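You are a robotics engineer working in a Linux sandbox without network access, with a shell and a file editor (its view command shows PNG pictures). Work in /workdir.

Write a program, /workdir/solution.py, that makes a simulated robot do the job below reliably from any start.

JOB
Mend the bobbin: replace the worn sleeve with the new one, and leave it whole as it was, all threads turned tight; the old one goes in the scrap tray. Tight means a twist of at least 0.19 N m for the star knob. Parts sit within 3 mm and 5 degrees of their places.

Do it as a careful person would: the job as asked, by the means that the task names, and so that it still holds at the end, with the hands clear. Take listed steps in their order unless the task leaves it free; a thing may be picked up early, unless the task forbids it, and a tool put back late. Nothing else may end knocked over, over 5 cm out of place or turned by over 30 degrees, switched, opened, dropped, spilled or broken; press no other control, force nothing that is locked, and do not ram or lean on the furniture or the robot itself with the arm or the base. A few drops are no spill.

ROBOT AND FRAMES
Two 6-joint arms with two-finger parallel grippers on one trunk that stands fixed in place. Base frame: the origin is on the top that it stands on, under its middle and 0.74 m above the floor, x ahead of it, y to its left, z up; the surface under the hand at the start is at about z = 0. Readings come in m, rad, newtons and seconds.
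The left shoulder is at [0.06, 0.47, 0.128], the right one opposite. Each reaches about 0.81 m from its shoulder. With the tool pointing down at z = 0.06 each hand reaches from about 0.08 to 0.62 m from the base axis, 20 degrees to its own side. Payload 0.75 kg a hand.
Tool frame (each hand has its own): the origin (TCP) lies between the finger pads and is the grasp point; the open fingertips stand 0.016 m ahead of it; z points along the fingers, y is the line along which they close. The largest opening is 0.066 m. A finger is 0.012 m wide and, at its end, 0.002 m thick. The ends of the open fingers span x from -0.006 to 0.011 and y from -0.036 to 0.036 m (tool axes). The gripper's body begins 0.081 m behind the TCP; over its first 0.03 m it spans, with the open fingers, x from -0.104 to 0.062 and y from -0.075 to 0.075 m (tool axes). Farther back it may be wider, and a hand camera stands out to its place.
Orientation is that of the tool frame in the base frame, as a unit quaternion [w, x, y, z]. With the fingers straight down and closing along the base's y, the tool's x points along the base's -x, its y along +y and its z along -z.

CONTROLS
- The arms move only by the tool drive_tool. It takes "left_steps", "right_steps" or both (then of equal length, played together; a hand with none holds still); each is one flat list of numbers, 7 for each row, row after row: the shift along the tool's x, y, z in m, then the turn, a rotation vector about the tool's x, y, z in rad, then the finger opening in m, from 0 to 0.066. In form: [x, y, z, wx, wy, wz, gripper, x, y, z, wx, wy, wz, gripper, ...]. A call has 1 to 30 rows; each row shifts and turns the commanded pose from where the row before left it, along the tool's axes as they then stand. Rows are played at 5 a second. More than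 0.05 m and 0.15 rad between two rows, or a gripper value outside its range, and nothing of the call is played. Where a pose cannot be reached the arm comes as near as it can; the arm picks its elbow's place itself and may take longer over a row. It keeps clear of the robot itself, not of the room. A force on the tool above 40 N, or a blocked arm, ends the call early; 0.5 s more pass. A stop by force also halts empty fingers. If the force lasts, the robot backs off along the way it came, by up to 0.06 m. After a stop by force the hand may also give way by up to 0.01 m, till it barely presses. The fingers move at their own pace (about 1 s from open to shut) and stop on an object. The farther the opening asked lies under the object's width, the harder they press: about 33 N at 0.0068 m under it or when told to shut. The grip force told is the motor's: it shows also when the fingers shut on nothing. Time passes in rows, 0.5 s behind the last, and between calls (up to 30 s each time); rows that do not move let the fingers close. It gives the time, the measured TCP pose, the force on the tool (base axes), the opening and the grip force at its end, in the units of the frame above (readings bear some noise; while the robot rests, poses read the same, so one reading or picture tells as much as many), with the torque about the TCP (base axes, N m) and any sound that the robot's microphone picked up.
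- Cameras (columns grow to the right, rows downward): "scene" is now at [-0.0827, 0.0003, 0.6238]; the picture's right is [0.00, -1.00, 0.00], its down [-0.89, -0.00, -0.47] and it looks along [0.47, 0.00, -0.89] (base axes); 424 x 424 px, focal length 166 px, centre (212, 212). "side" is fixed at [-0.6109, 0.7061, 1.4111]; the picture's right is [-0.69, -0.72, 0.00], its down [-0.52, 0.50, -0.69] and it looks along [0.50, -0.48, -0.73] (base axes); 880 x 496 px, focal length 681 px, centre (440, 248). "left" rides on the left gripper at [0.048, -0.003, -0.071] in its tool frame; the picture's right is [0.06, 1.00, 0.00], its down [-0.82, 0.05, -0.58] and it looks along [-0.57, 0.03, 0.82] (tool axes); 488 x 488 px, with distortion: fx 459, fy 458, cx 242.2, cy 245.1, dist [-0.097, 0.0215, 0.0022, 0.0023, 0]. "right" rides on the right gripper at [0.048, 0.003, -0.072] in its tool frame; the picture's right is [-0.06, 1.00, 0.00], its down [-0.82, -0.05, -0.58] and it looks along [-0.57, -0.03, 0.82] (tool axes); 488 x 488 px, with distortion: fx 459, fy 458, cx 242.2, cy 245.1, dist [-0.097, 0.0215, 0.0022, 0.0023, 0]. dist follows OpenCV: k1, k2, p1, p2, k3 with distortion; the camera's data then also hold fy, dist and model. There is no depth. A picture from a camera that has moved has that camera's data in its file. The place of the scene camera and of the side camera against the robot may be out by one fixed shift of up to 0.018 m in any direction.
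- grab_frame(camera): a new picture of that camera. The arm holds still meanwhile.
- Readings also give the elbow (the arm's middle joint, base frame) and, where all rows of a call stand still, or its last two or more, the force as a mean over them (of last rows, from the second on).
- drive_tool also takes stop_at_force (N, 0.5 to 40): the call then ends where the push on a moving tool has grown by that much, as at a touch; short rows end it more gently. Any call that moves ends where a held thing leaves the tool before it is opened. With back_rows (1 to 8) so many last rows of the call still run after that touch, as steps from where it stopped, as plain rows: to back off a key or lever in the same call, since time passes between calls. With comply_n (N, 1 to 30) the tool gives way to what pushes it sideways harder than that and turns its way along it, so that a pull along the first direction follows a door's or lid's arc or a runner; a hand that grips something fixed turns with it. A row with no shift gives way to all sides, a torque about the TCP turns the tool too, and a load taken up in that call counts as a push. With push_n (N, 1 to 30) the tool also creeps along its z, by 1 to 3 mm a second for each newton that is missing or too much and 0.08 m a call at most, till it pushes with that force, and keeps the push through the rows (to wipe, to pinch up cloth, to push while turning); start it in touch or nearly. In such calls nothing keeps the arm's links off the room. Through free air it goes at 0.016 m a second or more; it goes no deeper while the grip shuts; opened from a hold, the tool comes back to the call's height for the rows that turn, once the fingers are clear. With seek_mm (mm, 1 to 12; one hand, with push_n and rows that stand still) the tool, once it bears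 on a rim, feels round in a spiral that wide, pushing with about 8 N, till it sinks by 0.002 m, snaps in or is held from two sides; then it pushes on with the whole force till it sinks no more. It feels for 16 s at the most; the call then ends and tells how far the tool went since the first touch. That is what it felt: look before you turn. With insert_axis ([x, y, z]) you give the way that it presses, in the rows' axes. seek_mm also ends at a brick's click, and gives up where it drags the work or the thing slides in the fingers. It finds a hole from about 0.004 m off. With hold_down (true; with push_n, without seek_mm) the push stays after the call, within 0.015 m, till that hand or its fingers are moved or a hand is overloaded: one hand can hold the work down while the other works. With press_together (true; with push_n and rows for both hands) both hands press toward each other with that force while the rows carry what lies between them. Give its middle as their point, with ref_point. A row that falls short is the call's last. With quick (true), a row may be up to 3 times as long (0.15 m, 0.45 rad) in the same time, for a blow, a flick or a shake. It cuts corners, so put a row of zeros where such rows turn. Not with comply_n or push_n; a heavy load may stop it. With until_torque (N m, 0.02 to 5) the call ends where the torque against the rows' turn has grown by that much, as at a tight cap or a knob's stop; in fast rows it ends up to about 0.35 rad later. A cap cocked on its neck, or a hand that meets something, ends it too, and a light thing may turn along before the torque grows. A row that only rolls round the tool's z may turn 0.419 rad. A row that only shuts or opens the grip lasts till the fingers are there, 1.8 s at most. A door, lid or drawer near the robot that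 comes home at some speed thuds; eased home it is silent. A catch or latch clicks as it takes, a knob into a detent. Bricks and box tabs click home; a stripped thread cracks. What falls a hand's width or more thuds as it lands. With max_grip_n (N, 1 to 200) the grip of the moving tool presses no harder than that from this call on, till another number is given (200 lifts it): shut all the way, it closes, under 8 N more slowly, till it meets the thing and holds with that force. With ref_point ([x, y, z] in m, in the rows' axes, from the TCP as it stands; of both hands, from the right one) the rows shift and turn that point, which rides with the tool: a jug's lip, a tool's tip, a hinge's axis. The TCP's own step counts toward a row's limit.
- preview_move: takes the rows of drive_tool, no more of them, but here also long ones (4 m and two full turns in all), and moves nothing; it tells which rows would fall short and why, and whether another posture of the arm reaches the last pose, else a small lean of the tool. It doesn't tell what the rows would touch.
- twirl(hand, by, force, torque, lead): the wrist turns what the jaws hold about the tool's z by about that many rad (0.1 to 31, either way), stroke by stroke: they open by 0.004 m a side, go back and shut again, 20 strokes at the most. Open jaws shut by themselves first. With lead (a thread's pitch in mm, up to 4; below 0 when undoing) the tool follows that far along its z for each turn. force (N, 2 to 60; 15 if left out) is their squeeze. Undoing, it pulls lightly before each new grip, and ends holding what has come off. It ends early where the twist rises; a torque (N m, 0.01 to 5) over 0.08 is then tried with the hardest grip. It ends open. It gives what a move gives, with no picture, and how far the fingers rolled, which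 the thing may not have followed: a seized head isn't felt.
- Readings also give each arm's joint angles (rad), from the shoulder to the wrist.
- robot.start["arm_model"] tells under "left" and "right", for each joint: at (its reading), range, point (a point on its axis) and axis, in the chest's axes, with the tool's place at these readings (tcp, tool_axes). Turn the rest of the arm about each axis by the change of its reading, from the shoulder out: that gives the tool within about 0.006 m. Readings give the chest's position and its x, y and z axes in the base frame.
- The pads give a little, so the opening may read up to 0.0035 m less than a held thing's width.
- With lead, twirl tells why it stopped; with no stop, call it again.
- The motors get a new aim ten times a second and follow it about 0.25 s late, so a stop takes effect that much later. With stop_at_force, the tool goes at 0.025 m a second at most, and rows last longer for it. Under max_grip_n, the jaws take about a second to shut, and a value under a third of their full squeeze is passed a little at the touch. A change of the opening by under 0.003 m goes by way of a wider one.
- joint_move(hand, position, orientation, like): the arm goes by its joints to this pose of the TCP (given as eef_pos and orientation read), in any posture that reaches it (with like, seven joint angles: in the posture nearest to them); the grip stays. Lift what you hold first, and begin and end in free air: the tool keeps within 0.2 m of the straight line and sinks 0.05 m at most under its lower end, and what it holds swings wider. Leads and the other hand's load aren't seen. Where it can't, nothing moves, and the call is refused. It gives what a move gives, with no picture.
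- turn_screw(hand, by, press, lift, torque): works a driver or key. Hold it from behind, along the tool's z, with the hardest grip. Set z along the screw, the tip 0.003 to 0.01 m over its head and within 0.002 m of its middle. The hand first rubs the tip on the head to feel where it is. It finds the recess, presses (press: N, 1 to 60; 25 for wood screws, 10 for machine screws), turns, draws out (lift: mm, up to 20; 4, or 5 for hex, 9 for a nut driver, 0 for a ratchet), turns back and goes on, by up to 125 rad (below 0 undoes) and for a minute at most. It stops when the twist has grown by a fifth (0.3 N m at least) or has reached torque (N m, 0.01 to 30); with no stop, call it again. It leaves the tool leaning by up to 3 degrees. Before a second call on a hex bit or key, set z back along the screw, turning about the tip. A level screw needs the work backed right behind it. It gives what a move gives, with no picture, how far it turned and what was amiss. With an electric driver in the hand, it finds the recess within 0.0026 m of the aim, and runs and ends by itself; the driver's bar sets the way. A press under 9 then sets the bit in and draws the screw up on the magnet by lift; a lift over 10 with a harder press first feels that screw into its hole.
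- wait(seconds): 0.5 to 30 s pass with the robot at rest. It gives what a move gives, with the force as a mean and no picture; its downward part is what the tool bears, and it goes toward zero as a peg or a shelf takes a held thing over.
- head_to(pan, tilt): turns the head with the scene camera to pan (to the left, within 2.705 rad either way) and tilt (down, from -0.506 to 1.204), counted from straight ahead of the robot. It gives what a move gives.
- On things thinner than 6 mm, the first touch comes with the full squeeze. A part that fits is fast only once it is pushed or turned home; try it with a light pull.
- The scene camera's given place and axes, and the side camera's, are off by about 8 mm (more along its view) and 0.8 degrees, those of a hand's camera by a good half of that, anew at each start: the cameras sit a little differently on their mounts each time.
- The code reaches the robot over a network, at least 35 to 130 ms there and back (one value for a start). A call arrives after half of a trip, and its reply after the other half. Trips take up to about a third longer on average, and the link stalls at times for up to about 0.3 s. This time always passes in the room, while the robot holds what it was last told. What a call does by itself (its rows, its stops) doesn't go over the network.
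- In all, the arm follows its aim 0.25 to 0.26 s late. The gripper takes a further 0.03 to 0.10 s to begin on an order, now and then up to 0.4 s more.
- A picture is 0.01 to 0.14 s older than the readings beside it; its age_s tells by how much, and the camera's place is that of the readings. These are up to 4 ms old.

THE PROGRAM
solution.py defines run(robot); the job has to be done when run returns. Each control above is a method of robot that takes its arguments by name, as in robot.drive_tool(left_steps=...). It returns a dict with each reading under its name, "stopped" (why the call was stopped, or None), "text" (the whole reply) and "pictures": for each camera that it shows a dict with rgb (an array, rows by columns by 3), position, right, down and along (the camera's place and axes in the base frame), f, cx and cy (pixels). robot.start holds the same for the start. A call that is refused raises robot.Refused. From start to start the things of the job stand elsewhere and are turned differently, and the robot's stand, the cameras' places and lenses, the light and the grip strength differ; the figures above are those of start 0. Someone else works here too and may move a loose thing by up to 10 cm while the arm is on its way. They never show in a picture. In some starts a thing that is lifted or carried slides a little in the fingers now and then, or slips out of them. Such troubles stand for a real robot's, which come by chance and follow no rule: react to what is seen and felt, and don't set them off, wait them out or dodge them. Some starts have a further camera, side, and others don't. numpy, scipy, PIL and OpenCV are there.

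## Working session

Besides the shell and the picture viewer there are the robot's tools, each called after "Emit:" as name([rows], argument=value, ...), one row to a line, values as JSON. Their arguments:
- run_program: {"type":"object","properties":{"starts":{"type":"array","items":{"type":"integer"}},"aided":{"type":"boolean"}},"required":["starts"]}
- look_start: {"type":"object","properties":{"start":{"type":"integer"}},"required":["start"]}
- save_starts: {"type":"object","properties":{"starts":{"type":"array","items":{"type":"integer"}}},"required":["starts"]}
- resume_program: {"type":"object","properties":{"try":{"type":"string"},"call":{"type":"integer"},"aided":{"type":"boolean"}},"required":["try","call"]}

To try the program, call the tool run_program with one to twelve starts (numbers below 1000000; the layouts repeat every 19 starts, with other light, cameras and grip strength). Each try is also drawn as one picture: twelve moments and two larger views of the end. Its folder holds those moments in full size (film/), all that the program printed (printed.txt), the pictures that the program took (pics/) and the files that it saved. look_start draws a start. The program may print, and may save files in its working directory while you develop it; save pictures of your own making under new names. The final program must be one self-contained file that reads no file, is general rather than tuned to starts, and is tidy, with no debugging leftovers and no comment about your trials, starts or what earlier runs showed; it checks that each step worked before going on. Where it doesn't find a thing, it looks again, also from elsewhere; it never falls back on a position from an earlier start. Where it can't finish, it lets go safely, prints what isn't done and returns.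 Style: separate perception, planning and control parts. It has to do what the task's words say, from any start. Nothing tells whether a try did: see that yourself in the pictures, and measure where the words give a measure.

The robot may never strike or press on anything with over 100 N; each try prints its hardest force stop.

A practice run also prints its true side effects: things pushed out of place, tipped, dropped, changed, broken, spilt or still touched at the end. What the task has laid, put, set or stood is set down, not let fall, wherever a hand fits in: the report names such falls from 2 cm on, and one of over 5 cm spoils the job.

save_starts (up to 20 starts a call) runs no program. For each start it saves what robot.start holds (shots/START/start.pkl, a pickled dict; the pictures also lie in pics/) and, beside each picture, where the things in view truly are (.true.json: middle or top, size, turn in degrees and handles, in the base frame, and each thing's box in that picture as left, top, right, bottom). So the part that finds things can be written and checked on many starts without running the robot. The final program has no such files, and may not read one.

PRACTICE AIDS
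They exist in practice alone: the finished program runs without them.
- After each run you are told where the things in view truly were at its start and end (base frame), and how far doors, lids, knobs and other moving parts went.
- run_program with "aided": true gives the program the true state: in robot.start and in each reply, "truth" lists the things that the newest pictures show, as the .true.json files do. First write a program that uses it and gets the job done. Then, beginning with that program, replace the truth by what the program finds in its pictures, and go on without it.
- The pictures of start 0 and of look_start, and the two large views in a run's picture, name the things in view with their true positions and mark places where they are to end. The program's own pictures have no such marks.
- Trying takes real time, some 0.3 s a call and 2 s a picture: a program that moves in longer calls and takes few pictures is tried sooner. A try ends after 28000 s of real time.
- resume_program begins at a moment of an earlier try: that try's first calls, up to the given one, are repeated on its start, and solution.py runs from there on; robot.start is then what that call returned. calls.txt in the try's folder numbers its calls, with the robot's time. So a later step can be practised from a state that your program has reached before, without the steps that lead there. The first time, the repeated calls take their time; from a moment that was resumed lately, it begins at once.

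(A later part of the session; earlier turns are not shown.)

```bash
cd /workdir/dev/parts; cat p5_control.py p6_job.py; cat ../mont.py; cat ../t_survey.py
```

```text
# =================================================================================================
# Control: the soft arms, the fingers and the cameras
# =================================================================================================

class Arm:
    """Drives one arm. Its joints trail their command by a bias and by a slack against their motion."""

    SLACK = np.array([1.5, 8, 4, 3, 4, 2]) * 1e-3

    def __init__(self, robot, belief, planner, hand):
        self.robot, self.belief, self.planner, self.hand = robot, belief, planner, hand
        self.chain = belief.chain[hand]
        self.command = belief.joints[hand].copy()
        self.bias, self.sense = np.zeros(6), np.zeros(6)
        self.width = WIDE_OPEN
        self.reply = robot.start

    def pose(self):
        return self.belief.pose(self.hand)

    def reading(self, name):
        return self.reply[f'{self.hand}_{name}']

    def take_in(self, reply):
        self.reply = reply
        w, x, y, z = self.reading('orientation')
        pose = frame(Rotation.from_quat([x, y, z, w]).as_matrix(), self.reading('eef_pos'))
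        self.belief.read_tool(self.hand, pose, np.array(self.reading('joint angles'))[self.chain.moving])
        self.belief.opening[self.hand] = self.reading('opening')

    def anchor(self):
        """Sends the command as an absolute pose, so that it is known exactly. Needs free air."""
        pose, like = self.chain.tool(self.command), np.zeros(7)
        like[self.chain.moving] = self.command
        x, y, z, w = Rotation.from_matrix(pose[:3, :3]).as_quat().tolist()
        self.take_in(self.robot.joint_move(hand=self.hand, position=pose[:3, 3].tolist(),
                                           orientation=[w, x, y, z], like=like.tolist()))
        self.bias = self.command - self.belief.joints[self.hand] - self.SLACK * self.sense

    def play(self, rows, **options):
        """Plays the rows. Returns why they were stopped, or None."""
        for first in range(0, len(rows), 30):
            steps = [float(value) for row in rows[first:first + 30] for value in row]
            self.take_in(self.robot.drive_tool(**{self.hand + '_steps': steps}, **options))
            if self.reply['stopped']:
                lead = 0 if 'measured' in self.reply['text'] else self.bias + self.SLACK * self.sense
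                self.command = self.belief.joints[self.hand] + lead
                break
        return self.reply['stopped']

    def rows_to(self, command, pace, turn):
        first, last = self.chain.tool(self.command), self.chain.tool(command)
        count = int(max(np.linalg.norm(last[:3, 3] - first[:3, 3]) / pace,
                        np.abs(command - self.command).sum() / turn)) + 1
        poses = [self.chain.tool(joints) for joints in np.linspace(self.command, command, count + 1)]
        self.command = command
        steps = [inv(before) @ after for before, after in zip(poses, poses[1:])]
        return [[*step[:3, 3], *rotvec(step[:3, :3]), self.width] for step in steps]

    def still(self, count):
        return [[0, 0, 0, 0, 0, 0, self.width]] * count

    def follow(self, path, free=True, pace=0.03, turn=0.14, **options):
        """Moves through true postures. Only a free move, touching nothing, teaches the bias."""
        rows, last = [], self.belief.joints[self.hand]
        for joints in path:
            wanted = joints - self.belief.error[self.hand]
            moved = abs(wanted - last) > 7e-4
            self.sense, last = np.where(moved, np.sign(wanted - last), self.sense), np.where(moved, wanted, last)
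            rows += self.rows_to(wanted + self.bias + self.SLACK * self.sense, pace, turn)
        stopped = self.play(rows + self.still(2), **options)
        if free and not stopped:
            self.bias = (self.command - self.belief.joints[self.hand] - self.SLACK * self.sense).clip(-0.06, 0.06)
        return stopped

    def slide(self, goal, step=0.01, **options):
        """Moves straight to a tool pose."""
        path = self.planner.line(self.hand, goal, step=step)
        if path is None:
            raise Trouble(f'the {self.hand} hand cannot reach')
        return self.follow(path, **options)

    def roll_sign(self):
        tool, _, axes = self.chain.links(self.command)
        return np.sign(axes[5] @ tool[:3, 2])

    def roll(self, angle, pace=0.35, **options):
        """Turns the last joint alone, until it reads the angle."""
        change = angle - self.command[5]
        count = int(abs(change) / pace) + 1
        row = [0, 0, 0, 0, 0, change / count * self.roll_sign(), self.width]
        self.command, self.sense = np.r_[self.command[:5], angle], np.r_[self.sense[:5], np.sign(change)]
        return self.play([row] * count + self.still(1), **options)

    def settle(self, goal, across=0.001, height=0.003, tries=4):
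        """Moves straight through free air and corrects until the tool is there."""
        for _ in range(tries):
            miss, turn = self.pose()[:3, 3] - goal[:3, 3], rotvec((inv(goal) @ self.pose())[:3, :3])
            if np.hypot(*miss[:2]) < across and abs(miss[2]) < height and np.linalg.norm(turn) < 8 * across:
                return
            self.expect_free(self.slide(goal))

    def travel(self, goal):
        """Moves to a tool pose by a clear way."""
        joints = self.planner.posture(self.hand, goal)
        if joints is None:
            raise Trouble(f'the {self.hand} hand cannot reach')
        self.expect_free(self.follow(self.planner.route(self.hand, joints)))

    def park(self):
        """Goes to wait high in front of its shoulder, out of the way and of the scene camera's view."""
        goal = shift(*self.chain.shoulder + [0.2, 0, 0.2]) @ FINGERS_DOWN
        if np.linalg.norm(self.pose()[:3, 3] - goal[:3, 3]) > 0.03:
            self.travel(goal)

    def expect_free(self, stopped):
        if stopped:
            raise Trouble(f'the {self.hand} hand was stopped: {stopped}')

    def fingers(self, width, force=25):
        self.width = width
        self.play(self.still(3), max_grip_n=force)
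        return self.reading('opening')

    def look(self):
        view = View(self.robot.grab_frame(camera=self.hand)['pictures'][self.hand], self.hand)
        self.belief.read_tool(self.hand, view.given @ inv(self.belief.given_mount[self.hand]))
        return view


# =================================================================================================
# The job
# =================================================================================================

KNOB_GRIP = grip_pose(0.028)
SLEEVE_GRIP = grip_pose(SLEEVE_H - 0.018, np.radians(31))
GRIP_WIDTH = {'knob': (0.033, 0.046), 'worn': (0.048, 0.059), 'new': (0.048, 0.059)}
ROLL_END = 2.8


class Job:
    def __init__(self, robot):
        self.robot = robot
        self.belief = Belief(robot.start)
        self.belief.place('scene eye', View(robot.start['pictures']['scene'], 'scene').given,
                          doubt(0.012, 0.015, 0.8, 0.8))
        self.planner = Planner(self.belief)
        self.arms = {hand: Arm(robot, self.belief, self.planner, hand) for hand in HANDS}

    def survey(self):
        view = View(self.robot.grab_frame(camera='scene')['pictures']['scene'], 'scene')
        return Survey(view, self.belief.pose('scene eye'))

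    def spot(self, survey, name, guesses):
        for guess in guesses:
            if survey.on_leaflet(guess, self.planner.leaflet):
                continue
            self.belief.place(name, guess, doubt(0.02, 0.0007, 0.15, 5))
            if name == 'stand':
                self.belief.place('worn', shift(z=COLLAR_TOP), doubt(5e-4, 3e-4, 0.2, 1), 'stand')
                self.belief.place('knob', shift(z=DRUM_TOP), doubt(3e-4, 5e-4, 0.2, 15), 'stand')
            return True
        return False

    def prepare(self):
        start = Survey(View(self.robot.start['pictures']['scene'], 'scene'), self.belief.pose('scene eye'))
        self.planner.leaflet = start.leaflet()
        for hand, arm in self.arms.items():
            arm.slide(shift(z=max(0.0, 0.32 - arm.pose()[2, 3])) @ arm.pose())
            arm.park()
            arm.anchor()
            for width in (0.012, WIDE_OPEN):
                arm.fingers(width)
                self.belief.observe(arm.look(), hand, slack=doubt(5e-4, 7e-4, 0.3, 0.3))
        survey = self.survey()
        self.planner.leaflet = survey.leaflet()
        self.spot(survey, 'stand', survey.stands())
        self.spot(survey, 'tray', survey.trays())
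        self.spot(survey, 'new', survey.red_sleeves())
        for name in ('stand', 'tray', 'new'):
            self.belief.observe(survey.view, name, slack=doubt(0.002, 0.002, 1, 1))

    # ---- Skills ---------------------------------------------------------------------------------

    def bobbin(self):
        return ['stand'] + [name for name in self.belief.things() if self.belief.parent[name] == 'stand']

    def see(self, arm, *names):
        if not self.belief.observe(arm.look(), *names):
            raise Trouble(f'the {names[-1]} is not where it was')

    def close_on(self, arm, name):
        low, high = GRIP_WIDTH[name]
        if not low < arm.fingers(0) < high:
            raise Trouble(f'the grip on the {name} failed')

    def hold(self, arm, name):
        self.belief.attach(name, arm.hand, doubt(0.002, 0.001, 1.5, 4))
        self.see(arm, name)

    def check_hold(self, arm, name):
        self.belief.loosen(name, doubt(0.001, 0.002, 1, 1))
        view = arm.look()
        if not self.belief.observe(view, name):
            raise Trouble(f'the {name} slipped')
        return view

    def tool_for(self, name, pose):
        """The tool pose that puts the held thing at a pose."""
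        return pose @ inv(self.belief.local[name])

    def set_down(self, arm, name, spot):
        grip = inv(self.belief.local[name])
        spot = headed(spot, self.planner.choose(arm.hand, spot, grip, (0.06, 0), ('tray',)))
        arm.travel(self.tool_for(name, spot @ shift(z=0.045)))
        self.check_hold(arm, name)
        arm.settle(self.tool_for(name, spot @ shift(z=0.008)), 0.002, 0.002)
        arm.slide(self.tool_for(name, spot @ shift(z=-0.003)), free=False, pace=0.003)
        self.belief.attach(name, None, doubt(0.002, 0.002, 1, 3))
        arm.fingers(WIDE_OPEN)
        arm.slide(shift(z=0.05) @ arm.pose())
        self.see(arm, name)

    def knob_arm(self):
        stand = self.belief.pose('stand')[:3, 3]
        return min(self.arms.values(), key=lambda arm: np.linalg.norm(arm.chain.shoulder - stand))

    def study_bobbin(self, arm):
        """Looks at the bobbin from three sides, which also shows up the arm's errors."""
        away = self.belief.pose('stand')[:3, 3] - arm.chain.shoulder
        for turn, height in ((0, 0.21), (2, 0.195), (-2, 0.195)):
            axis = headed(self.belief.pose('stand'), np.arctan2(away[1], away[0]) + turn)
            arm.travel(axis @ shift(x=-0.03) @ grip_pose(height))
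            self.see(arm, *self.bobbin())

    def over_knob(self, arm, height=0.0):
        """The tool pose on the stud's axis for a grip on the knob, with the roll as it is."""
        goal = self.belief.pose('stand') @ shift(z=self.belief.local['knob'][2, 3] + height) @ KNOB_GRIP
        return goal @ spin(heading(inv(goal) @ arm.pose()))

    def grip_knob(self, arm, side):
        """Winds the open hand back towards one end of its roll and shuts it between the lobes."""
        phase = heading(self.belief.pose('knob', arm.hand))
        sign = arm.roll_sign()
        now = self.belief.joints[arm.hand][5] * sign
        spare = (side * (side * ROLL_END - now - phase)) % (np.pi / 3)
        arm.roll(sign * side * (ROLL_END - spare))
        arm.settle(self.over_knob(arm))
        self.close_on(arm, 'knob')

    def turn_knob(self, arm, side):
        """One stroke towards one end of the roll. Returns how much the knob rose."""
        before, roll = self.belief.local['knob'][2, 3], self.belief.joints[arm.hand][5]
        arm.roll(arm.roll_sign() * side * ROLL_END)
        turned = (self.belief.joints[arm.hand][5] - roll) * arm.roll_sign()
        arm.fingers(WIDE_OPEN)
        self.belief.local['knob'] = self.belief.local['knob'] @ shift(z=-turned / 2 / np.pi * PITCH) @ spin(-turned)
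        self.belief.loosen('knob', doubt(2e-4, 0.001, 0.2, 6))
        self.belief.loosen('stand', doubt(5e-4, 1e-5, 0.02, 0.5))
        self.see(arm, *self.bobbin())
        return self.belief.local['knob'][2, 3] - before

    def unscrew_knob(self):
        arm = self.knob_arm()
        self.study_bobbin(arm)
        arm.settle(self.over_knob(arm, 0.04), 0.002)
        arm.settle(self.over_knob(arm), 0.002)
        for _ in range(16):
            self.grip_knob(arm, 1)
            rise = self.turn_knob(arm, -1)
            if rise < 0.0004 and self.belief.local['knob'][2, 3] > DRUM_TOP + 0.006:
                break
        self.grip_knob(arm, -1)

    def take_sleeve(self, arm, name, lift):
        heading_ = self.planner.choose(arm.hand, self.belief.pose(name), SLEEVE_GRIP, (0.07, 0, lift), (name, 'stand'))
        names = self.bobbin() if self.belief.parent[name] == 'stand' else [name]

        def goal(height):
            return headed(self.belief.pose(name), heading_) @ shift(z=height) @ SLEEVE_GRIP
        arm.travel(goal(0.075))
        self.see(arm, *names)
        arm.settle(goal(0.045), 0.002)
        self.see(arm, *names)
        arm.settle(goal(0.04))
        arm.settle(goal(0))
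        self.see(arm, *names)
        self.close_on(arm, name)
        self.hold(arm, name)
import sys, cv2, numpy as np, os
# usage: mont.py out cols scale files...
out=sys.argv[1]; cols=int(sys.argv[2]); sc=float(sys.argv[3]); fs=sys.argv[4:]
ims=[]
for f in fs:
    im=cv2.imread(f)
    s=int(488*sc)
    k=s/max(im.shape[:2])
    im=cv2.resize(im,None,fx=k,fy=k,interpolation=cv2.INTER_CUBIC if k>1 else cv2.INTER_AREA)
    c=np.zeros((s,s,3),np.uint8); c[:min(s,im.shape[0]),:min(s,im.shape[1])]=im[:s,:s]
    t='/'.join(f.replace('/pics','').replace('runs/','').split('/')[-2:]).replace('.png','')
    cv2.putText(c,t,(3,12),0,0.4,(0,255,255),1)
    ims.append(c)
while len(ims)%cols: ims.append(np.zeros_like(ims[0]))
cv2.imwrite(out,np.vstack([np.hstack(ims[i:i+cols]) for i in range(0,len(ims),cols)]))
import sys; sys.path.insert(0,'/workdir/dev')
import pickle, json, glob, time
from core import *
np.set_printoptions(precision=3,suppress=True,linewidth=170)
ims=[]
for i in range(19):
    s=pickle.load(open(f'shots/{i}/start.pkl','rb')); t={}
    for f in sorted(glob.glob(f'shots/{i}/pics/*.true.json')):
        for x in json.load(open(f))['things']:
            if not(x['name']=='leaflet' and x['centre'][1]>0): t[x['name']]=x
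    v=View(s['pictures']['scene'],'scene'); t0=time.time(); S=Survey(v,v.given)
    out=f'{i}'
    for n,g in (('bobbin stand',S.stands()),('scrap tray',S.trays()),('new sleeve',S.red_sleeves())):
        g=list(g); tr=np.array(t[n]['centre'][:2]) if n in t else np.zeros(2)
        out+=f' | {n[:3]} {len(g)} '+(f'{((g[0][:2,3]-tr)*1e3).round()} {np.degrees(heading(g[0])):.0f}' if g else '')
    L=S.leaflet(); im=np.clip(v.raw,0,255).astype(np.uint8)[:,:,::-1].copy()
    if L is not None:
        c=apply(L,np.array([LEAFLET_DEPTH/2,0,0]))[:2]
        out+=f' | leaf {c} {np.degrees(heading(L)):.0f}'+(f' true {t["leaflet"]["centre"][:2]} {t["leaflet"]["yaw"]+90}' if 'leaflet' in t else '')
        P=apply(L,np.array([[0,-.21,0],[0,.21,0],[.125,.21,.265],[.125,-.21,.265]])); cv2.polylines(im,[S.pixels(P).round().astype(np.int32)],True,(0,0,255))
    ims.append(im); print(out,'%.1f'%(time.time()-t0))
ims.append(0*im); cv2.imwrite('pics/m.png',np.vstack([np.hstack(ims[k:k+5]) for k in range(0,20,5)]))
```

```bash
cd /workdir/runs/010_start0; ls; ls fit | tail -30; cut -c1-260 log.txt | sed -n 1,400p | tail -170
```

```text
calls.txt
ck_aside.pkl
ck_bare.pkl
ck_free.pkl
ck_gripped.pkl
ck_pulled.pkl
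ck_ready.pkl
ck_scrapped.pkl
film
film.png
fit
log.txt
pics
printed.txt
solution.py
start_copy.pkl
123_029_worn.jpg
123_029_worn.pkl
123_030_stand.jpg
123_030_stand.pkl
125_031_worn.jpg
125_031_worn.pkl
125_032_stand.jpg
125_032_stand.pkl
127_033_worn.jpg
127_033_worn.pkl
127_034_stand.jpg
127_034_stand.pkl
129_035_worn.jpg
129_035_worn.pkl
129_036_stand.jpg
129_036_stand.pkl
132_037_worn.jpg
132_037_worn.pkl
137_038_worn.jpg
137_038_worn.pkl
139_039_stand.jpg
139_039_stand.pkl
141_040_stand.jpg
141_040_stand.pkl
144_041_stand.jpg
144_041_stand.pkl
146_042_stand.jpg
146_042_stand.pkl
150_043_stand.jpg
150_043_stand.pkl
[46] t=98.8 right rows 3 sum [ 0.4 -0.1 -2.7] roll -0.00 g 0.066  -> [0.2173, -0.0281, 0.15] j7 2.456 F [3.8, 10.6, 0.8] T [-0.22, 0.16, -0.02] op 0.0659 0.1 
[47] t=100.0 right rows 3 sum [-0.5 -3.4  0.4] roll -0.01 g 0.066  -> [0.2145, -0.029, 0.1506] j7 2.443 F [0.9, 4.1, -2.2] T [0.22, -0.13, 0.03] op 0.0659 0.1 
[48] t=101.8 right rows 3 sum [0. 0. 0.] roll 0.00 g 0.0 {'max_grip_n': 25} -> [0.2158, -0.0288, 0.1508] j7 2.442 F [1.6, 3.5, 0.1] T [0.18, -0.08, -0.07] op 0.0431 22.6 
[49] t=105.6 right rows 16 sum [0. 0. 0.] roll -5.24 g 0.0  -> [0.2163, -0.029, 0.1521] j7 -2.793 F [2.0, 5.0, -0.5] T [0.02, -0.03, -0.1] op 0.0428 23.2 
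[50] t=107.0 right rows 3 sum [0. 0. 0.] roll 0.00 g 0.066 {'max_grip_n': 25} -> [0.2147, -0.0289, 0.1522] j7 -2.794 F [1.8, 4.2, -1.8] T [0.22, -0.06, 0.02] op 0.0661 0.0 
   fit right 51 stand+knob+worn 0.66 n=210 each [0.85, 0.52, 0.79] |u| 0.5 [ 0.  -0.2 -0. ][-0.  0. -0.] [-0.1  0.1 -0. ][-0.   0.  -1.1] [ 0.  -0.2 -0. ][-0.  0. -0.] 0.07s
      stand: [ 0.2187 -0.0289  0.0665] tilt 0.03 yaw -0  | true [0.215, -0.03, 0.067] tilt 0 yaw -90.0
      knob: [ 0.2187 -0.029   0.1388] tilt 0.21 yaw 172 | in stand: [  0.    0.  122.8] ax [-0.002 -0.003  1.   ] | true [0.215, -0.03, 0.139] tilt 0 yaw 82.0
      worn: [ 0.2187 -0.0289  0.074 ] tilt 0.04 yaw -0 | in stand: [ 0.  0. 30.] ax [-0.     0.001  1.   ] | true [0.215, -0.03, 0.074] tilt 0 yaw -90.0
[52] t=111.1 right rows 17 sum [0. 0. 0.] roll 5.27 g 0.066  -> [0.2137, -0.029, 0.1527] j7 2.464 F [2.4, 6.2, 0.6] T [-0.16, 0.0, 0.04] op 0.0661 0.1 
[53] t=112.3 right rows 3 sum [1.2 5.7 5.1] roll -0.00 g 0.066  -> [0.2168, -0.0284, 0.1543] j7 2.461 F [-1.7, -7.7, -0.6] T [-0.24, 0.14, -0.03] op 0.0661 0.0 
[54] t=113.5 right rows 3 sum [ 0.3 -4.3  5.9] roll -0.00 g 0.066  -> [0.2168, -0.028, 0.1524] j7 2.463 F [-0.4, -0.1, 2.6] T [-0.26, 0.0, 0.01] op 0.0661 0.1 
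[55] t=114.7 right rows 3 sum [-1.6 -2.1  1.6] roll -0.00 g 0.066  -> [0.2148, -0.0302, 0.1491] j7 2.464 F [-0.8, -4.0, 0.9] T [0.2, -0.1, 0.02] op 0.0661 0.1 
[56] t=115.9 right rows 3 sum [ 2.6  4.9 -4. ] roll -0.00 g 0.066  -> [0.2154, -0.0276, 0.1509] j7 2.464 F [-3.3, -8.7, -1.9] T [0.03, 0.0, -0.01] op 0.0661 0.0 
[57] t=117.9 right rows 3 sum [0. 0. 0.] roll 0.00 g 0.0 {'max_grip_n': 25} -> [0.2148, -0.0268, 0.1504] j7 2.457 F [-2.4, -7.0, -0.1] T [0.24, -0.02, 0.02] op 0.0427 22.0 
[58] t=121.9 right rows 17 sum [0. 0. 0.] roll -5.26 g 0.0  -> [0.2179, -0.0257, 0.1514] j7 -2.8 F [-1.3, -3.8, -0.5] T [0.22, -0.08, -0.05] op 0.0424 22.1 
[59] t=123.3 right rows 3 sum [0. 0. 0.] roll 0.00 g 0.066 {'max_grip_n': 25} -> [0.2176, -0.0263, 0.1515] j7 -2.806 F [-1.5, -6.5, -1.0] T [0.22, -0.12, 0.04] op 0.0657 0.2 
   fit right 60 stand+knob+worn 0.66 n=225 each [0.88, 0.53, 0.72] |u| 2.1 [0.3 1.2 0.2][ 0.1 -0.   0.1] [ 1.  -0.8 -0.1][-0.1 -0.  -2.2] [0.3 1.3 0.2][ 0.1 -0.   0. ] 0.08s
      stand: [ 0.2191 -0.0281  0.0665] tilt 0.03 yaw -0  | true [0.215, -0.029, 0.067] tilt 0 yaw -90.0
      knob: [ 0.2191 -0.028   0.1397] tilt 0.26 yaw 111 | in stand: [  0.    0.1 123.7] ax [-0.003 -0.003  1.   ] | true [0.215, -0.029, 0.14] tilt 0 yaw 21.0
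      worn: [ 0.2191 -0.028   0.074 ] tilt 0.05 yaw -0 | in stand: [ 0.   0.1 30. ] ax [-0.  0.  1.] | true [0.215, -0.029, 0.074] tilt 0 yaw -90.0
[61] t=127.5 right rows 17 sum [0. 0. 0.] roll 5.29 g 0.066  -> [0.2169, -0.0265, 0.1505] j7 2.48 F [-3.1, -7.7, -2.4] T [0.23, -0.16, 0.0] op 0.0657 0.0 
[62] t=128.7 right rows 3 sum [-2.  -0.4 -8.5] roll -0.00 g 0.066  -> [0.2177, -0.0284, 0.1513] j7 2.482 F [1.2, 3.0, -1.1] T [-0.03, 0.11, 0.02] op 0.0657 0.2 
[63] t=129.9 right rows 3 sum [ 1.9 -2.1 -0.6] roll 0.00 g 0.066  -> [0.2158, -0.0275, 0.1513] j7 2.482 F [1.5, 2.5, -2.0] T [0.0, -0.12, -0.01] op 0.0657 0.1 
[64] t=131.9 right rows 3 sum [0. 0. 0.] roll 0.00 g 0.0 {'max_grip_n': 25} -> [0.2163, -0.0274, 0.1515] j7 2.484 F [3.0, 8.2, -0.1] T [-0.26, 0.04, 0.04] op 0.0433 22.7 
[65] t=135.9 right rows 17 sum [0. 0. 0.] roll -5.29 g 0.0  -> [0.2167, -0.0275, 0.1527] j7 -2.789 F [3.2, 7.2, -0.3] T [-0.3, 0.02, -0.08] op 0.043 21.7 
[66] t=137.5 right rows 3 sum [0. 0. 0.] roll 0.00 g 0.066 {'max_grip_n': 25} -> [0.2155, -0.027, 0.1529] j7 -2.798 F [0.4, 2.1, -1.8] T [0.16, -0.1, 0.03] op 0.0659 0.0 
   fit right 67 stand+knob+worn 0.67 n=218 each [0.86, 0.54, 0.75] |u| 0.4 [-0.2  0.   0. ][0.  0.  0.1] [ 0.   0.1 -0.1][-0.  -0.1 -0.4] [-0.2  0.1  0. ][-0. -0.  0.] 0.07s
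      stand: [ 0.219  -0.028   0.0665] tilt 0.03 yaw -0  | true [0.215, -0.029, 0.067] tilt 0 yaw -90.0
      knob: [ 0.219  -0.028   0.1409] tilt 0.32 yaw 52 | in stand: [  0.1   0.1 124.9] ax [-0.004 -0.003  1.   ] | true [0.215, -0.029, 0.141] tilt 0 yaw -37.0
      worn: [ 0.219 -0.028  0.074] tilt 0.05 yaw -0 | in stand: [ 0.   0.1 30. ] ax [-0.  0.  1.] | true [0.215, -0.029, 0.074] tilt 0 yaw -90.0
[68] t=141.6 right rows 17 sum [0. 0. 0.] roll 5.26 g 0.066  -> [0.2143, -0.0268, 0.1535] j7 2.457 F [-0.5, -1.4, -2.2] T [0.1, -0.01, 0.04] op 0.0659 0.0 
[69] t=142.8 right rows 3 sum [-1.5  2.3  5.8] roll -0.00 g 0.066  -> [0.217, -0.0278, 0.1539] j7 2.457 F [-3.0, -8.4, -2.2] T [0.25, 0.01, 0.02] op 0.0659 0.0 
[70] t=144.8 right rows 3 sum [0. 0. 0.] roll 0.00 g 0.0 {'max_grip_n': 25} -> [0.2164, -0.0278, 0.1539] j7 2.456 F [-0.8, -3.3, 1.3] T [0.07, 0.04, 0.0] op 0.0431 22.6 
[71] t=148.8 right rows 17 sum [0. 0. 0.] roll -5.26 g 0.0  -> [0.2167, -0.0278, 0.1551] j7 -2.8 F [-2.1, -3.8, 4.0] T [0.13, -0.08, -0.05] op 0.0431 22.6 
[72] t=150.2 right rows 3 sum [0. 0. 0.] roll 0.00 g 0.066 {'max_grip_n': 25} -> [0.217, -0.0271, 0.1548] j7 -2.801 F [0.9, 0.8, 2.0] T [-0.2, 0.19, 0.0] op 0.0662 0.0 
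   fit right 73 stand+knob+worn 0.66 n=226 each [0.86, 0.55, 0.71] |u| 0.5 [ 0.2 -0.   0.1][-0. -0.  0.] [0.2 0.1 0.2][ 0.  -0.  -0.7] [0.2 0.  0.1][0. 0. 0.] 0.08s
      stand: [ 0.2191 -0.028   0.0665] tilt 0.03 yaw -0  | true [0.215, -0.029, 0.067] tilt 0 yaw -90.0
      knob: [ 0.2191 -0.028   0.1423] tilt 0.36 yaw -7 | in stand: [  0.1   0.1 126.3] ax [-0.004 -0.004  1.   ] | true [0.215, -0.029, 0.143] tilt 0 yaw -97.0
      worn: [ 0.2191 -0.0279  0.074 ] tilt 0.05 yaw -0 | in stand: [ 0.   0.1 30. ] ax [-0.  0.  1.] | true [0.215, -0.029, 0.074] tilt 0 yaw -90.0
[74] t=154.4 right rows 17 sum [0. 0. 0.] roll 5.25 g 0.066  -> [0.2168, -0.0273, 0.1543] j7 2.443 F [0.1, -1.0, 1.8] T [-0.06, 0.09, 0.01] op 0.0662 0.1 
[75] t=156.3 right rows 3 sum [0. 0. 0.] roll 0.00 g 0.0 {'max_grip_n': 25} -> [0.2165, -0.0276, 0.1538] j7 2.45 F [-1.1, -3.1, 0.8] T [0.11, 0.09, 0.03] op 0.043 22.7 
[76] t=160.3 right rows 17 sum [0. 0. 0.] roll -5.25 g 0.0  -> [0.2165, -0.0279, 0.155] j7 -2.794 F [0.1, 1.4, 4.2] T [0.01, 0.31, -0.07] op 0.043 22.6 
[77] t=161.9 right rows 3 sum [0. 0. 0.] roll 0.00 g 0.066 {'max_grip_n': 25} -> [0.2168, -0.0271, 0.1544] j7 -2.803 F [0.6, 1.0, 1.4] T [-0.11, 0.09, -0.05] op 0.0658 0.0 
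   fit right 78 stand+knob+worn 0.65 n=223 each [0.87, 0.54, 0.69] |u| 0.4 [ 0.1 -0.  -0.1][-0. -0. -0.] [ 0.   0.2 -0.1][ 0.1  0.  -0.4] [ 0.1 -0.  -0.1][-0.  0. -0.] 0.11s
      stand: [ 0.2192 -0.028   0.0665] tilt 0.03 yaw -0  | true [0.215, -0.029, 0.067] tilt 0 yaw -90.0
      knob: [ 0.2192 -0.028   0.1435] tilt 0.42 yaw -67 | in stand: [  0.1   0.1 127.5] ax [-0.005 -0.005  1.   ] | true [0.215, -0.029, 0.144] tilt 0 yaw -156.0
      worn: [ 0.2193 -0.0279  0.074 ] tilt 0.05 yaw -0 | in stand: [ 0.   0.1 30. ] ax [-0.  0.  1.] | true [0.215, -0.029, 0.074] tilt 0 yaw -90.0
[79] t=165.9 right rows 16 sum [0. 0. 0.] roll 5.25 g 0.066  -> [0.2168, -0.0278, 0.1543] j7 2.442 F [-2.7, -10.1, -2.3] T [0.2, -0.12, 0.04] op 0.0658 0.0 
[80] t=167.9 right rows 3 sum [0. 0. 0.] roll 0.00 g 0.0 {'max_grip_n': 25} -> [0.2162, -0.0273, 0.1541] j7 2.447 F [-1.2, -3.4, 2.3] T [-0.02, 0.18, -0.02] op 0.0429 22.5 
[81] t=171.7 right rows 16 sum [0. 0. 0.] roll -5.25 g 0.0  -> [0.2169, -0.0269, 0.1543] j7 -2.798 F [-0.8, -2.1, 1.8] T [0.15, 0.17, -0.07] op 0.0429 21.7 
[82] t=173.3 right rows 3 sum [0. 0. 0.] roll 0.00 g 0.066 {'max_grip_n': 25} -> [0.2173, -0.027, 0.1537] j7 -2.805 F [1.2, 4.4, 2.4] T [-0.22, 0.17, 0.0] op 0.0659 0.0 
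   fit right 83 stand+knob+worn 0.66 n=225 each [0.86, 0.55, 0.7] |u| 1.1 [ 0.  -0.1 -0. ][-0.  0.  0.] [-0.3  0.  -0.9][ 0.  -0.  -0.8] [ 0.1 -0.1 -0. ][-0.  0.  0.] 0.13s
      stand: [ 0.2194 -0.028   0.0665] tilt 0.03 yaw -0  | true [0.215, -0.029, 0.067] tilt 0 yaw -90.0
      knob: [ 0.2194 -0.0278  0.1439] tilt 0.42 yaw -127 | in stand: [  0.1   0.3 127.9] ax [-0.005 -0.005  1.   ] | true [0.215, -0.029, 0.144] tilt 0 yaw 143.0
      worn: [ 0.2194 -0.0279  0.074 ] tilt 0.05 yaw -0 | in stand: [ 0.   0.1 30. ] ax [-0.  0.  1.] | true [0.215, -0.029, 0.074] tilt 0 yaw -90.0
[84] t=177.5 right rows 17 sum [0. 0. 0.] roll 5.26 g 0.066  -> [0.2174, -0.0273, 0.1534] j7 2.452 F [-0.1, 0.3, 0.9] T [0.04, 0.0, 0.01] op 0.0659 0.1 
[85] t=178.7 right rows 3 sum [ 0.4 -1.4 -9.7] roll -0.00 g 0.066  -> [0.2147, -0.0275, 0.1544] j7 2.449 F [-0.3, -1.3, -4.2] T [0.19, -0.05, 0.0] op 0.0659 0.1 
[86] t=179.9 right rows 3 sum [-1.6  2.5 -1.6] roll 0.00 g 0.066  -> [0.2172, -0.0285, 0.1562] j7 2.447 F [-1.5, -1.3, -4.7] T [0.24, -0.03, -0.03] op 0.0659 0.1 
[87] t=181.1 right rows 3 sum [ 3.1 -0.3  0.1] roll 0.00 g 0.066  -> [0.2171, -0.0273, 0.1571] j7 2.456 F [-0.9, -2.8, -2.3] T [-0.23, 0.0, 0.03] op 0.0659 0.0 
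[88] t=183.1 right rows 3 sum [0. 0. 0.] roll 0.00 g 0.0 {'max_grip_n': 25} -> [0.2149, -0.0252, 0.1579] j7 2.452 F [-2.5, -4.6, 0.2] T [0.24, -0.12, 0.0] op 0.042 22.2 
[89] t=187.1 right rows 17 sum [0. 0. 0.] roll -5.26 g 0.0  -> [0.2176, -0.0257, 0.1583] j7 -2.8 F [0.0, 0.3, 0.4] T [-0.02, 0.02, -0.01] op 0.042 22.2 
[90] t=188.7 right rows 3 sum [0. 0. 0.] roll 0.00 g 0.066 {'max_grip_n': 25} -> [0.2176, -0.0257, 0.1586] j7 -2.806 F [-0.7, -3.4, -2.6] T [0.26, -0.09, 0.02] op 0.0658 0.0 
   fit right 91 stand+knob+worn 0.65 n=231 each [0.86, 0.54, 0.68] |u| 1.5 [-0.3  0.2 -0. ][ 0. -0. -0.] [ 0.4 -0.  -1. ][-0.1  0.  -4.2] [-0.3  0.3 -0. ][-0. -0. -0.] 0.09s
      stand: [ 0.2192 -0.0278  0.0665] tilt 0.03 yaw -0  | true [0.215, -0.029, 0.067] tilt 0 yaw -90.0
      knob: [ 0.2191 -0.0278  0.1442] tilt 0.47 yaw 169 | in stand: [  0.1   0.2 128.2] ax [-0.005 -0.006  1.   ] | true [0.215, -0.029, 0.144] tilt 0 yaw 80.0
      worn: [ 0.2192 -0.0277  0.074 ] tilt 0.05 yaw -0 | in stand: [ 0.   0.1 30. ] ax [-0.  0.  1.] | true [0.215, -0.029, 0.074] tilt 0 yaw -90.0
[92] t=190.0 right rows 2 sum [0. 0. 0.] roll 0.07 g 0.066  -> [0.2176, -0.0255, 0.159] j7 -2.735 F [1.1, 4.4, 1.4] T [-0.22, 0.03, 0.0] op 0.0658 0.0 
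[93] t=191.2 right rows 3 sum [-3.8  0.2 10.6] roll -0.00 g 0.066  -> [0.2157, -0.0278, 0.1562] j7 -2.728 F [-0.9, -4.4, -0.1] T [0.21, -0.09, 0.02] op 0.0658 0.0 
[94] t=193.2 right rows 3 sum [0. 0. 0.] roll 0.00 g 0.0 {'max_grip_n': 25} -> [0.2157, -0.0283, 0.1562] j7 -2.728 F [-2.2, -5.3, -0.2] T [0.3, -0.14, 0.01] op 0.0431 22.5 
=== checkpoint free at call 94
   fit right 95 knob 0.56 n=91 each [0.56] |u| 0.7 [-0.3 -0.4 -0.5][-0.2 -0.6 -0.1] 0.22s
      knob: [ 0.2191 -0.0279  0.144 ] tilt 0.61 yaw 169 | in right: [ 1.8 -0.2 28.3] ax [-0.011  0.014 -1.   ] | true [0.215, -0.029, 0.144] tilt 0 yaw 80.0
[96] t=196.1 right rows 10 sum [  0.1   1.2 -35.2] roll 0.00 g 0.0  -> [0.2156, -0.0287, 0.1787] j7 -2.728 F [0.4, -1.4, -4.7] T [0.2, -0.15, 0.0] op 0.0431 22.6 
   fit right 97 knob 0.56 n=91 each [0.56] |u| 0.2 [-0.1 -0.1  0. ][-0.1  0.1  0.1] 0.12s
      knob: [ 0.2189 -0.028   0.1662] tilt 0.31 yaw 169 | in right: [ 1.9 -0.2 28.3] ax [-0.013  0.014 -1.   ] | true [0.215, -0.029, 0.167] tilt 0 yaw 80.0
   fit right 97 stand+worn 0.68 n=118 each [0.71, 0.67] |u| 0.8 [ 0.2 -0.  -0.2][-0.   0.  -0.1] [ 0.2 -0.  -0.3][-0.1  0.  -0. ] 0.06s
      stand: [ 0.2194 -0.0277  0.0665] tilt 0.02 yaw -0  | true [0.215, -0.029, 0.067] tilt 0 yaw -90.0
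      worn: [ 0.2194 -0.0276  0.074 ] tilt 0.04 yaw -0 | in stand: [ 0.   0.1 30. ] ax [-0.  0.  1.] | true [0.215, -0.029, 0.074] tilt 0 yaw -90.0
[98] t=203.4 right rows 30 sum [-156.6   -8.8  109. ] roll -0.20 g 0.0  -> [0.1109, -0.1496, 0.0755] j7 -2.717 F [-0.7, -6.9, -2.8] T [0.19, -0.09, 0.05] op 0.0431 23.3 
[99] t=204.8 right rows 4 sum [13.8 -5.8 -0.2] roll 0.00 g 0.0  -> [0.113, -0.1334, 0.0756] j7 -2.717 F [-0.2, -7.0, -2.0] T [0.25, -0.08, 0.03] op 0.0431 21.9 
   fit right 100 knob 0.56 n=91 each [0.56] |u| 0.3 [ 0.1  0.1 -0.1][ 0.2 -0.2 -0. ] 0.22s
      knob: [ 0.1145 -0.1317  0.0633] tilt 0.20 yaw -180 | in right: [ 1.7 -0.2 28.4] ax [-0.009  0.015 -1.   ] | true [0.112, -0.135, 0.063] tilt 0 yaw 90.0
[101] t=206.8 right rows 6 sum [-4.3 -3.2 41.4] roll -0.00 g 0.0  -> [0.1105, -0.1332, 0.0378] j7 -2.702 F [0.3, 0.7, 2.5] T [-0.26, 0.05, -0.04] op 0.0431 22.6 
[102] t=208.0 right rows 3 sum [-3.2  2.1  1.5] roll 0.00 g 0.0  -> [0.11, -0.1354, 0.0358] j7 -2.712 F [0.1, 0.4, 1.6] T [0.14, -0.11, 0.04] op 0.0431 22.9 
[103] t=209.8 right rows 6 sum [ 2.4  0.3 10.5] roll 0.00 g 0.0  -> [0.1116, -0.1351, 0.0283] j7 -2.712 F [0.1, 0.0, 12.5] T [-0.12, 0.32, 0.02] op 0.0431 22.5 
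[104] t=212.2 right rows 3 sum [0. 0. 0.] roll 0.00 g 0.066 {'max_grip_n': 25} -> [0.1114, -0.1352, 0.0283] j7 -2.714 F [-0.7, 1.9, 0.0] T [-0.15, -0.03, 0.05] op 0.066 0.0 
[105] t=214.4 right rows 8 sum [  1.9   2.3 -60.7] roll 0.00 g 0.066  -> [0.112, -0.1377, 0.077] j7 -2.712 F [0.1, 0.7, -5.3] T [0.29, 0.01, -0.06] op 0.066 0.0 
   fit right 106 knob 0.72 n=109 each [0.72] |u| 0.3 [ 0.2 -0.1  0.4][-0.2 -0.1  0. ] 0.06s
      knob: [ 0.1139 -0.1336  0.0162] tilt 0.11 yaw -180  | true [0.111, -0.137, 0.016] tilt 0 yaw 91.0
[107] t=221.2 right rows 30 sum [ 127.1  137.3 -100.2] roll 1.69 g 0.066  -> [0.2622, -0.2381, 0.1863] j7 -1.602 F [0.3, 1.8, -5.4] T [0.22, -0.11, 0.03] op 0.066 0.0 
[108] t=227.8 right rows 30 sum [180.6 -16.5 -98.9] roll 1.81 g 0.066  -> [0.2897, -0.4137, 0.2934] j7 -0.417 F [-0.4, 0.1, -4.8] T [0.09, -0.19, 0.02] op 0.066 0.1 
[109] t=231.6 right rows 16 sum [ 50.8 -43.3 -34.5] roll 0.72 g 0.066  -> [0.2563, -0.4705, 0.3298] j7 0.054 F [1.5, 0.1, -3.0] T [0.06, -0.24, 0.04] op 0.066 0.0 
=== checkpoint aside at call 109
[110] t=238.5 left rows 30 sum [ -40.9 -313.7  133.6] roll -0.33 g 0.066  -> [0.333, 0.1374, 0.2426] j7 1.066 F [-7.6, 8.0, -3.9] T [0.21, 0.1, -0.06] op 0.0661 0.0 
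[111] t=242.5 left rows 17 sum [119.4 -91.4 155.1] roll -0.25 g 0.066  -> [0.2165, -0.0293, 0.1623] j7 1.587 F [-6.1, 12.2, -4.1] T [-0.14, -0.18, 0.09] op 0.0661 0.1 
   fit left 112 stand+worn 0.79 n=232 each [0.75, 0.85] |u| 1.6 [-1.9 -1.6 -4.7][ 0.8 -1.2  1.3] [-2.7 -2.  -4.9][ 0.8 -1.3  1.3] 0.09s
      stand: [ 0.2169 -0.0275  0.0665] tilt 0.03 yaw 0  | true [0.215, -0.029, 0.067] tilt 0 yaw -90.0
      worn: [ 0.2169 -0.0274  0.0739] tilt 0.05 yaw 0 | in stand: [ 0.   0.1 29.9] ax [-0.     0.001  1.   ] | true [0.215, -0.029, 0.074] tilt 0 yaw -90.0
[113] t=244.3 left rows 5 sum [-6.6  1.4 15.8] roll 0.01 g 0.066  -> [0.2161, -0.0304, 0.1348] j7 1.548 F [7.4, -12.5, -0.4] T [-0.06, 0.04, 0.01] op 0.0661 0.0 
[114] t=245.5 left rows 3 sum [ 4.7  0.6 -3.4] roll -0.00 g 0.066  -> [0.2136, -0.0315, 0.1405] j7 1.559 F [8.2, -13.4, 0.3] T [0.12, 0.16, -0.1] op 0.0661 0.1 
   fit left 115 stand+worn 0.76 n=226 each [0.71, 0.83] |u| 1.2 [-0.1  0.1  0. ][-0. -0.  0.] [-0.3  0.1 -0.2][-0.  -0.1  0. ] 0.06s
      stand: [ 0.217  -0.0276  0.0665] tilt 0.02 yaw 0  | true [0.215, -0.029, 0.067] tilt 0 yaw -90.0
      worn: [ 0.2169 -0.0275  0.0738] tilt 0.05 yaw 0 | in stand: [-0.   0.1 29.8] ax [-0.     0.001  1.   ] | true [0.215, -0.029, 0.074] tilt 0 yaw -90.0
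[116] t=246.9 left rows 3 sum [-7.1  0.  11.2] roll -0.01 g 0.066  -> [0.2125, -0.0313, 0.135] j7 1.546 F [1.6, -3.5, 0.8] T [0.03, -0.07, 0.02] op 0.0661 0.0 
[117] t=248.9 left rows 7 sum [-20.9   0.2  34.3] roll 0.00 g 0.066  -> [0.2134, -0.0307, 0.1025] j7 1.487 F [1.4, -1.8, 3.3] T [0.25, 0.0, -0.1] op 0.0661 0.1 
[118] t=250.1 left rows 3 sum [-3.8  0.3  6.6] roll -0.01 g 0.066  -> [0.2138, -0.0307, 0.0939] j7 1.485 F [0.3, 0.3, 2.4] T [0.06, -0.05, -0.01] op 0.0661 0.0 
   fit left 119 stand+worn 0.68 n=143 each [0.58, 0.76] |u| 1.5 [0.2 0.2 0.5][-0.1 -0.   0. ] [0.1 0.1 0.2][-0.1 -0.  -0. ] 0.07s
      stand: [ 0.2175 -0.0278  0.0666] tilt 0.03 yaw 0  | true [0.215, -0.029, 0.067] tilt 0 yaw -90.0
      worn: [ 0.2174 -0.0277  0.0737] tilt 0.05 yaw 0 | in stand: [-0.   0.1 29.7] ax [-0.  0.  1.] | true [0.215, -0.029, 0.074] tilt 0 yaw -90.0
[120] t=252.1 left rows 3 sum [0. 0. 0.] roll 0.00 g 0.0 {'max_grip_n': 25} -> [0.2135, -0.0303, 0.0935] j7 1.484 F [-2.4, 5.3, 3.3] T [-0.11, -0.18, 0.05] op 0.0523 20.3 
   fit left 121 worn 0.51 n=64 each [0.51] |u| 0.1 [ 0.1  0.2 -0.1][-0.1 -0.  -0. ] 0.11s
      worn: [ 0.2171 -0.0277  0.0735] tilt 0.29 yaw 0 | in left: [-35.3  -0.2  58.7] ax [ 0.515  0.007 -0.857] | true [0.215, -0.029, 0.074] tilt 0 yaw -90.0
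=== checkpoint gripped at call 121
[122] t=255.1 left rows 11 sum [ 19.2  -0.3 -34.6] roll 0.01 g 0.0  -> [0.2135, -0.0307, 0.1088] j7 1.518 F [2.4, -8.0, -12.0] T [-0.36, -0.14, 0.12] op 0.052 20.3 
   fit left 123 worn 0.53 n=64 each [0.53] |u| 0.4 [ 0.3  0.1 -0.5][-0.1 -0.1 -0. ] 0.12s
      worn: [ 0.2171 -0.0273  0.0886] tilt 0.56 yaw -0 | in left: [-35.9  -0.3  59. ] ax [ 0.515  0.01  -0.857] | true [0.215, -0.029, 0.089] tilt 0 yaw -91.0
   fit left 123 stand 0.68 n=62 each [0.68] |u| 0.6 [-0.1 -0.   0.2][-0.  -0.  -0.1] 0.05s
      stand: [ 0.2175 -0.0278  0.0666] tilt 0.03 yaw 0  | true [0.215, -0.029, 0.067] tilt 0 yaw -90.0
[124] t=257.9 left rows 10 sum [  7.8   0.2 -13.5] roll -0.00 g 0.0  -> [0.2136, -0.0311, 0.127] j7 1.553 F [0.1, -5.0, -11.9] T [-0.38, -0.09, 0.09] op 0.0519 20.1 
   fit left 125 worn 0.55 n=63 each [0.55] |u| 0.3 [ 0.5 -0.  -0.5][-0.  -0.2 -0. ] 0.10s
      worn: [ 0.2173 -0.0269  0.1062] tilt 1.27 yaw -1 | in left: [-36.5  -0.6  59.1] ax [ 0.518  0.013 -0.856] | true [0.215, -0.029, 0.107] tilt 0 yaw -91.0
   fit left 125 stand 0.50 n=71 each [0.5] |u| 0.8 [-0.1  0.2  0.1][-0. -0. -0.] 0.05s
      stand: [ 0.2172 -0.0276  0.0666] tilt 0.04 yaw 0  | true [0.215, -0.029, 0.067] tilt 0 yaw -90.0
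[126] t=260.6 left rows 9 sum [  8.9   0.6 -15.9] roll -0.00 g 0.0  -> [0.2133, -0.0311, 0.1465] j7 1.581 F [-0.4, -3.2, -10.8] T [-0.42, -0.13, 0.11] op 0.052 20.0 
   fit left 127 worn 0.56 n=64 each [0.56] |u| 0.3 [ 0.5  0.  -0.4][-0.1 -0.3 -0. ] 0.11s
      worn: [ 0.2175 -0.0261  0.1253] tilt 1.55 yaw -1 | in left: [-37.   -0.8  59.2] ax [ 0.52   0.017 -0.854] | true [0.215, -0.029, 0.126] tilt 1 yaw -92.0
   fit left 127 stand 0.43 n=51 each [0.43] |u| 0.6 [-0.2  0.1 -0. ][-0. -0.  0.] 0.05s
      stand: [ 0.217  -0.0274  0.0665] tilt 0.04 yaw 0  | true [0.215, -0.029, 0.067] tilt 0 yaw -90.0
[128] t=263.1 left rows 8 sum [  6.4  -0.  -10. ] roll -0.00 g 0.0  -> [0.2143, -0.0308, 0.1706] j7 1.62 F [-5.1, 7.1, -8.9] T [-0.37, -0.34, 0.06] op 0.0525 20.4 
   fit left 129 worn 0.52 n=79 each [0.52] |u| 0.9 [ 0.5 -0.9 -0.6][-1.2 -0.1 -0. ] 0.11s
      worn: [ 0.2187 -0.0253  0.1483] tilt 0.99 yaw -2 | in left: [-37.3  -1.9  59.7] ax [ 0.513  0.036 -0.858] | true [0.216, -0.028, 0.15] tilt 2 yaw -93.0
   fit left 129 stand 0.39 n=48 each [0.39] |u| 0.3 [ 0.  -0.  -0.1][ 0. -0.  0.] 0.05s
      stand: [ 0.2171 -0.0274  0.0666] tilt 0.05 yaw 0  | true [0.215, -0.029, 0.067] tilt 0 yaw -90.0
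=== checkpoint pulled at call 129
    left joint err deg [-1.03 -0.1  -0.21  1.38  1.15 -1.38] mount [ 2.9 -3.5 -4.9] [0.1  0.45 0.28] sd [0.6 0.6 0.6] cam in tool [ 0.0532 -0.0008 -0.0739] bias [  0. -15.  -5.   1.   5.   4.]
    right joint err deg [-0.98 -0.2   0.26  2.11 -0.37 -3.37] mount [ 0.6 -0.7 -3.4] [ 0.07 -0.3   0.12] sd [0.4 0.4 0.5] cam in tool [ 0.0505  0.0038 -0.0741] bias [ -5.  -4. -18.  -3.   8.   4.]
[130] t=270.4 left rows 30 sum [-40.1 222.5 -56.4] roll 0.45 g 0.0  -> [0.2165, 0.2054, 0.216] j7 0.873 F [6.3, -7.3, -0.1] T [-0.18, -0.1, 0.1] op 0.0521 19.3 
[131] t=272.8 left rows 9 sum [-52.8  -7.1  91.5] roll 0.00 g 0.0  -> [0.2172, 0.2069, 0.1169] j7 0.759 F [1.8, -2.1, 2.7] T [0.12, 0.21, -0.02] op 0.0521 19.5 
   fit left 132 worn 0.40 n=110 each [0.4] |u| 0.7 [ 0.4  0.  -1.2][ 0.1  0.2 -0. ] 0.13s
      worn: [0.219  0.209  0.0933] tilt 0.42 yaw -30 | in left: [-38.2  -2.   60.5] ax [ 0.511  0.032 -0.859] | true [0.218, 0.207, 0.093] tilt 2 yaw -120.0
[133] t=274.8 left rows 6 sum [-16.1  -2.4  33.5] roll 0.01 g 0.0  -> [0.216, 0.2065, 0.0798] j7 0.709 F [0.6, -1.6, 2.7] T [0.14, 0.1, -0.14] op 0.0521 19.6 
[134] t=276.9 left rows 7 sum [-5.2  0.8 10.5] roll 0.00 g 0.0  -> [0.2134, 0.2073, 0.0718] j7 0.7 F [-0.9, 2.6, 12.7] T [0.02, 0.12, 0.03] op 0.0521 19.8 
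[135] t=279.1 left rows 3 sum [0. 0. 0.] roll 0.00 g 0.066 {'max_grip_n': 25} -> [0.2133, 0.2073, 0.0718] j7 0.7 F [-0.3, -0.2, -0.1] T [-0.05, 0.01, 0.04] op 0.066 0.2 
[136] t=281.3 left rows 8 sum [ 30.2   1.3 -52. ] roll 0.00 g 0.066  -> [0.2117, 0.2092, 0.1178] j7 0.754 F [-0.4, 0.2, -4.9] T [-0.18, -0.12, 0.06] op 0.066 0.1 
   fit left 137 worn 0.82 n=144 each [0.82] |u| 0.6 [-1.3  0.1  0. ][ 0.1 -0.1 -0. ] 0.06s
      worn: [0.2143 0.2087 0.0484] tilt 0.22 yaw -30  | true [0.215, 0.207, 0.048] tilt 0 yaw -121.0
=== checkpoint scrapped at call 137
[138] t=288.0 left rows 30 sum [ -99.8 -185.6  -95.3] roll 1.24 g 0.066  -> [0.2036, -0.0024, 0.2] j7 0.026 F [-2.9, 13.1, -4.8] T [-0.21, 0.02, 0.01] op 0.066 0.0 
   fit left 139 stand 0.77 n=148 each [0.77] |u| 1.6 [ 1.9  1.8 -1.7][ 0.1 -0.2  0. ] 0.05s
      stand: [ 0.2175 -0.0275  0.0664] tilt 0.07 yaw -0  | true [0.215, -0.029, 0.067] tilt 0 yaw -90.0
[140] t=292.8 left rows 20 sum [  5.5 -30.4  12.9] roll -1.01 g 0.066  -> [0.1774, -0.0208, 0.1874] j7 1.091 F [-3.2, 13.5, -5.0] T [0.03, 0.07, -0.05] op 0.066 0.0 
   fit left 141 stand 0.74 n=163 each [0.74] |u| 1.1 [ 0.2 -0.9  0.3][-0.1 -0.1 -0. ] 0.05s
      stand: [ 0.2175 -0.0277  0.0665] tilt 0.07 yaw -0  | true [0.215, -0.029, 0.067] tilt 0 yaw -90.0
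[142] t=299.6 left rows 30 sum [32.3 46.8  5. ] roll 1.01 g 0.066  -> [0.1933, 0.0347, 0.159] j7 0.024 F [3.0, -10.3, 0.9] T [0.2, 0.01, 0.0] op 0.066 0.1 
[143] t=301.0 left rows 4 sum [0. 0. 0.] roll 0.00 g 0.066  -> [0.1932, 0.0349, 0.1588] j7 0.024 F [2.0, -8.5, 0.9] T [0.2, 0.01, -0.05] op 0.066 0.1 
   fit left 144 stand 0.69 n=133 each [0.69] |u| 1.0 [ 1.1 -0.7  0.7][-0.  -0.2  0.1] 0.06s
      stand: [ 0.2169 -0.0274  0.0665] tilt 0.08 yaw 0  | true [0.215, -0.029, 0.067] tilt 0 yaw -90.0
[145] t=304.6 left rows 14 sum [36.8 -3.3 33.5] roll 0.01 g 0.066  -> [0.189, 0.0456, 0.1102] j7 0.035 F [3.8, -9.7, -1.8] T [0.18, 0.11, 0.02] op 0.066 0.1 
   fit left 146 stand 0.67 n=147 each [0.67] |u| 0.7 [ 0.4 -0.6  0.4][-0.  -0.1 -0.1] 0.06s
      stand: [ 0.2169 -0.0274  0.0664] tilt 0.09 yaw 0  | true [0.215, -0.029, 0.067] tilt 0 yaw -90.0
[147] t=311.6 left rows 30 sum [  3.9 -16.7 -35.8] roll -1.17 g 0.066  -> [0.1894, 0.069, 0.1399] j7 1.005 F [-2.8, 6.5, -2.7] T [-0.08, -0.14, -0.01] op 0.066 0.1 
[148] t=318.2 left rows 30 sum [ 18.8 -46.7 -20.8] roll -1.34 g 0.066  -> [0.1944, 0.0325, 0.1877] j7 2.168 F [-3.4, 7.6, -2.2] T [-0.2, -0.05, 0.09] op 0.066 0.0 
[149] t=322.0 left rows 16 sum [ 53.4 -29.7  23.2] roll -0.21 g 0.066  -> [0.2133, -0.0304, 0.1962] j7 2.412 F [-3.7, 9.3, -3.7] T [-0.18, -0.02, 0.06] op 0.066 0.1 
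   fit left 150 stand 0.84 n=154 each [0.84] |u| 1.5 [-2.2 -0.9 -0.4][-0.   0.1  0. ] 0.06s
      stand: [ 0.2174 -0.0277  0.0665] tilt 0.14 yaw 0  | true [0.215, -0.029, 0.067] tilt 0 yaw -90.0
[151] t=328.8 left rows 30 sum [-220.9  -13.3 -174.1] roll 0.75 g 0.066  -> [0.3513, 0.2152, 0.2737] j7 1.297 F [7.7, -6.6, 2.9] T [-0.16, -0.12, 0.02] op 0.066 0.0 
[152] t=335.4 left rows 30 sum [-17.1 224.2 -91.5] roll 0.64 g 0.066  -> [0.2768, 0.4594, 0.328] j7 0.094 F [5.7, -1.3, 4.9] T [-0.07, -0.21, -0.01] op 0.066 0.1 
[153] t=337.2 left rows 6 sum [10.9 11.  -2.7] roll 0.04 g 0.066  -> [0.265, 0.4713, 0.3305] j7 0.016 F [5.4, -0.4, 6.0] T [0.04, -0.08, 0.04] op 0.066 0.0 
=== checkpoint bare at call 153
```

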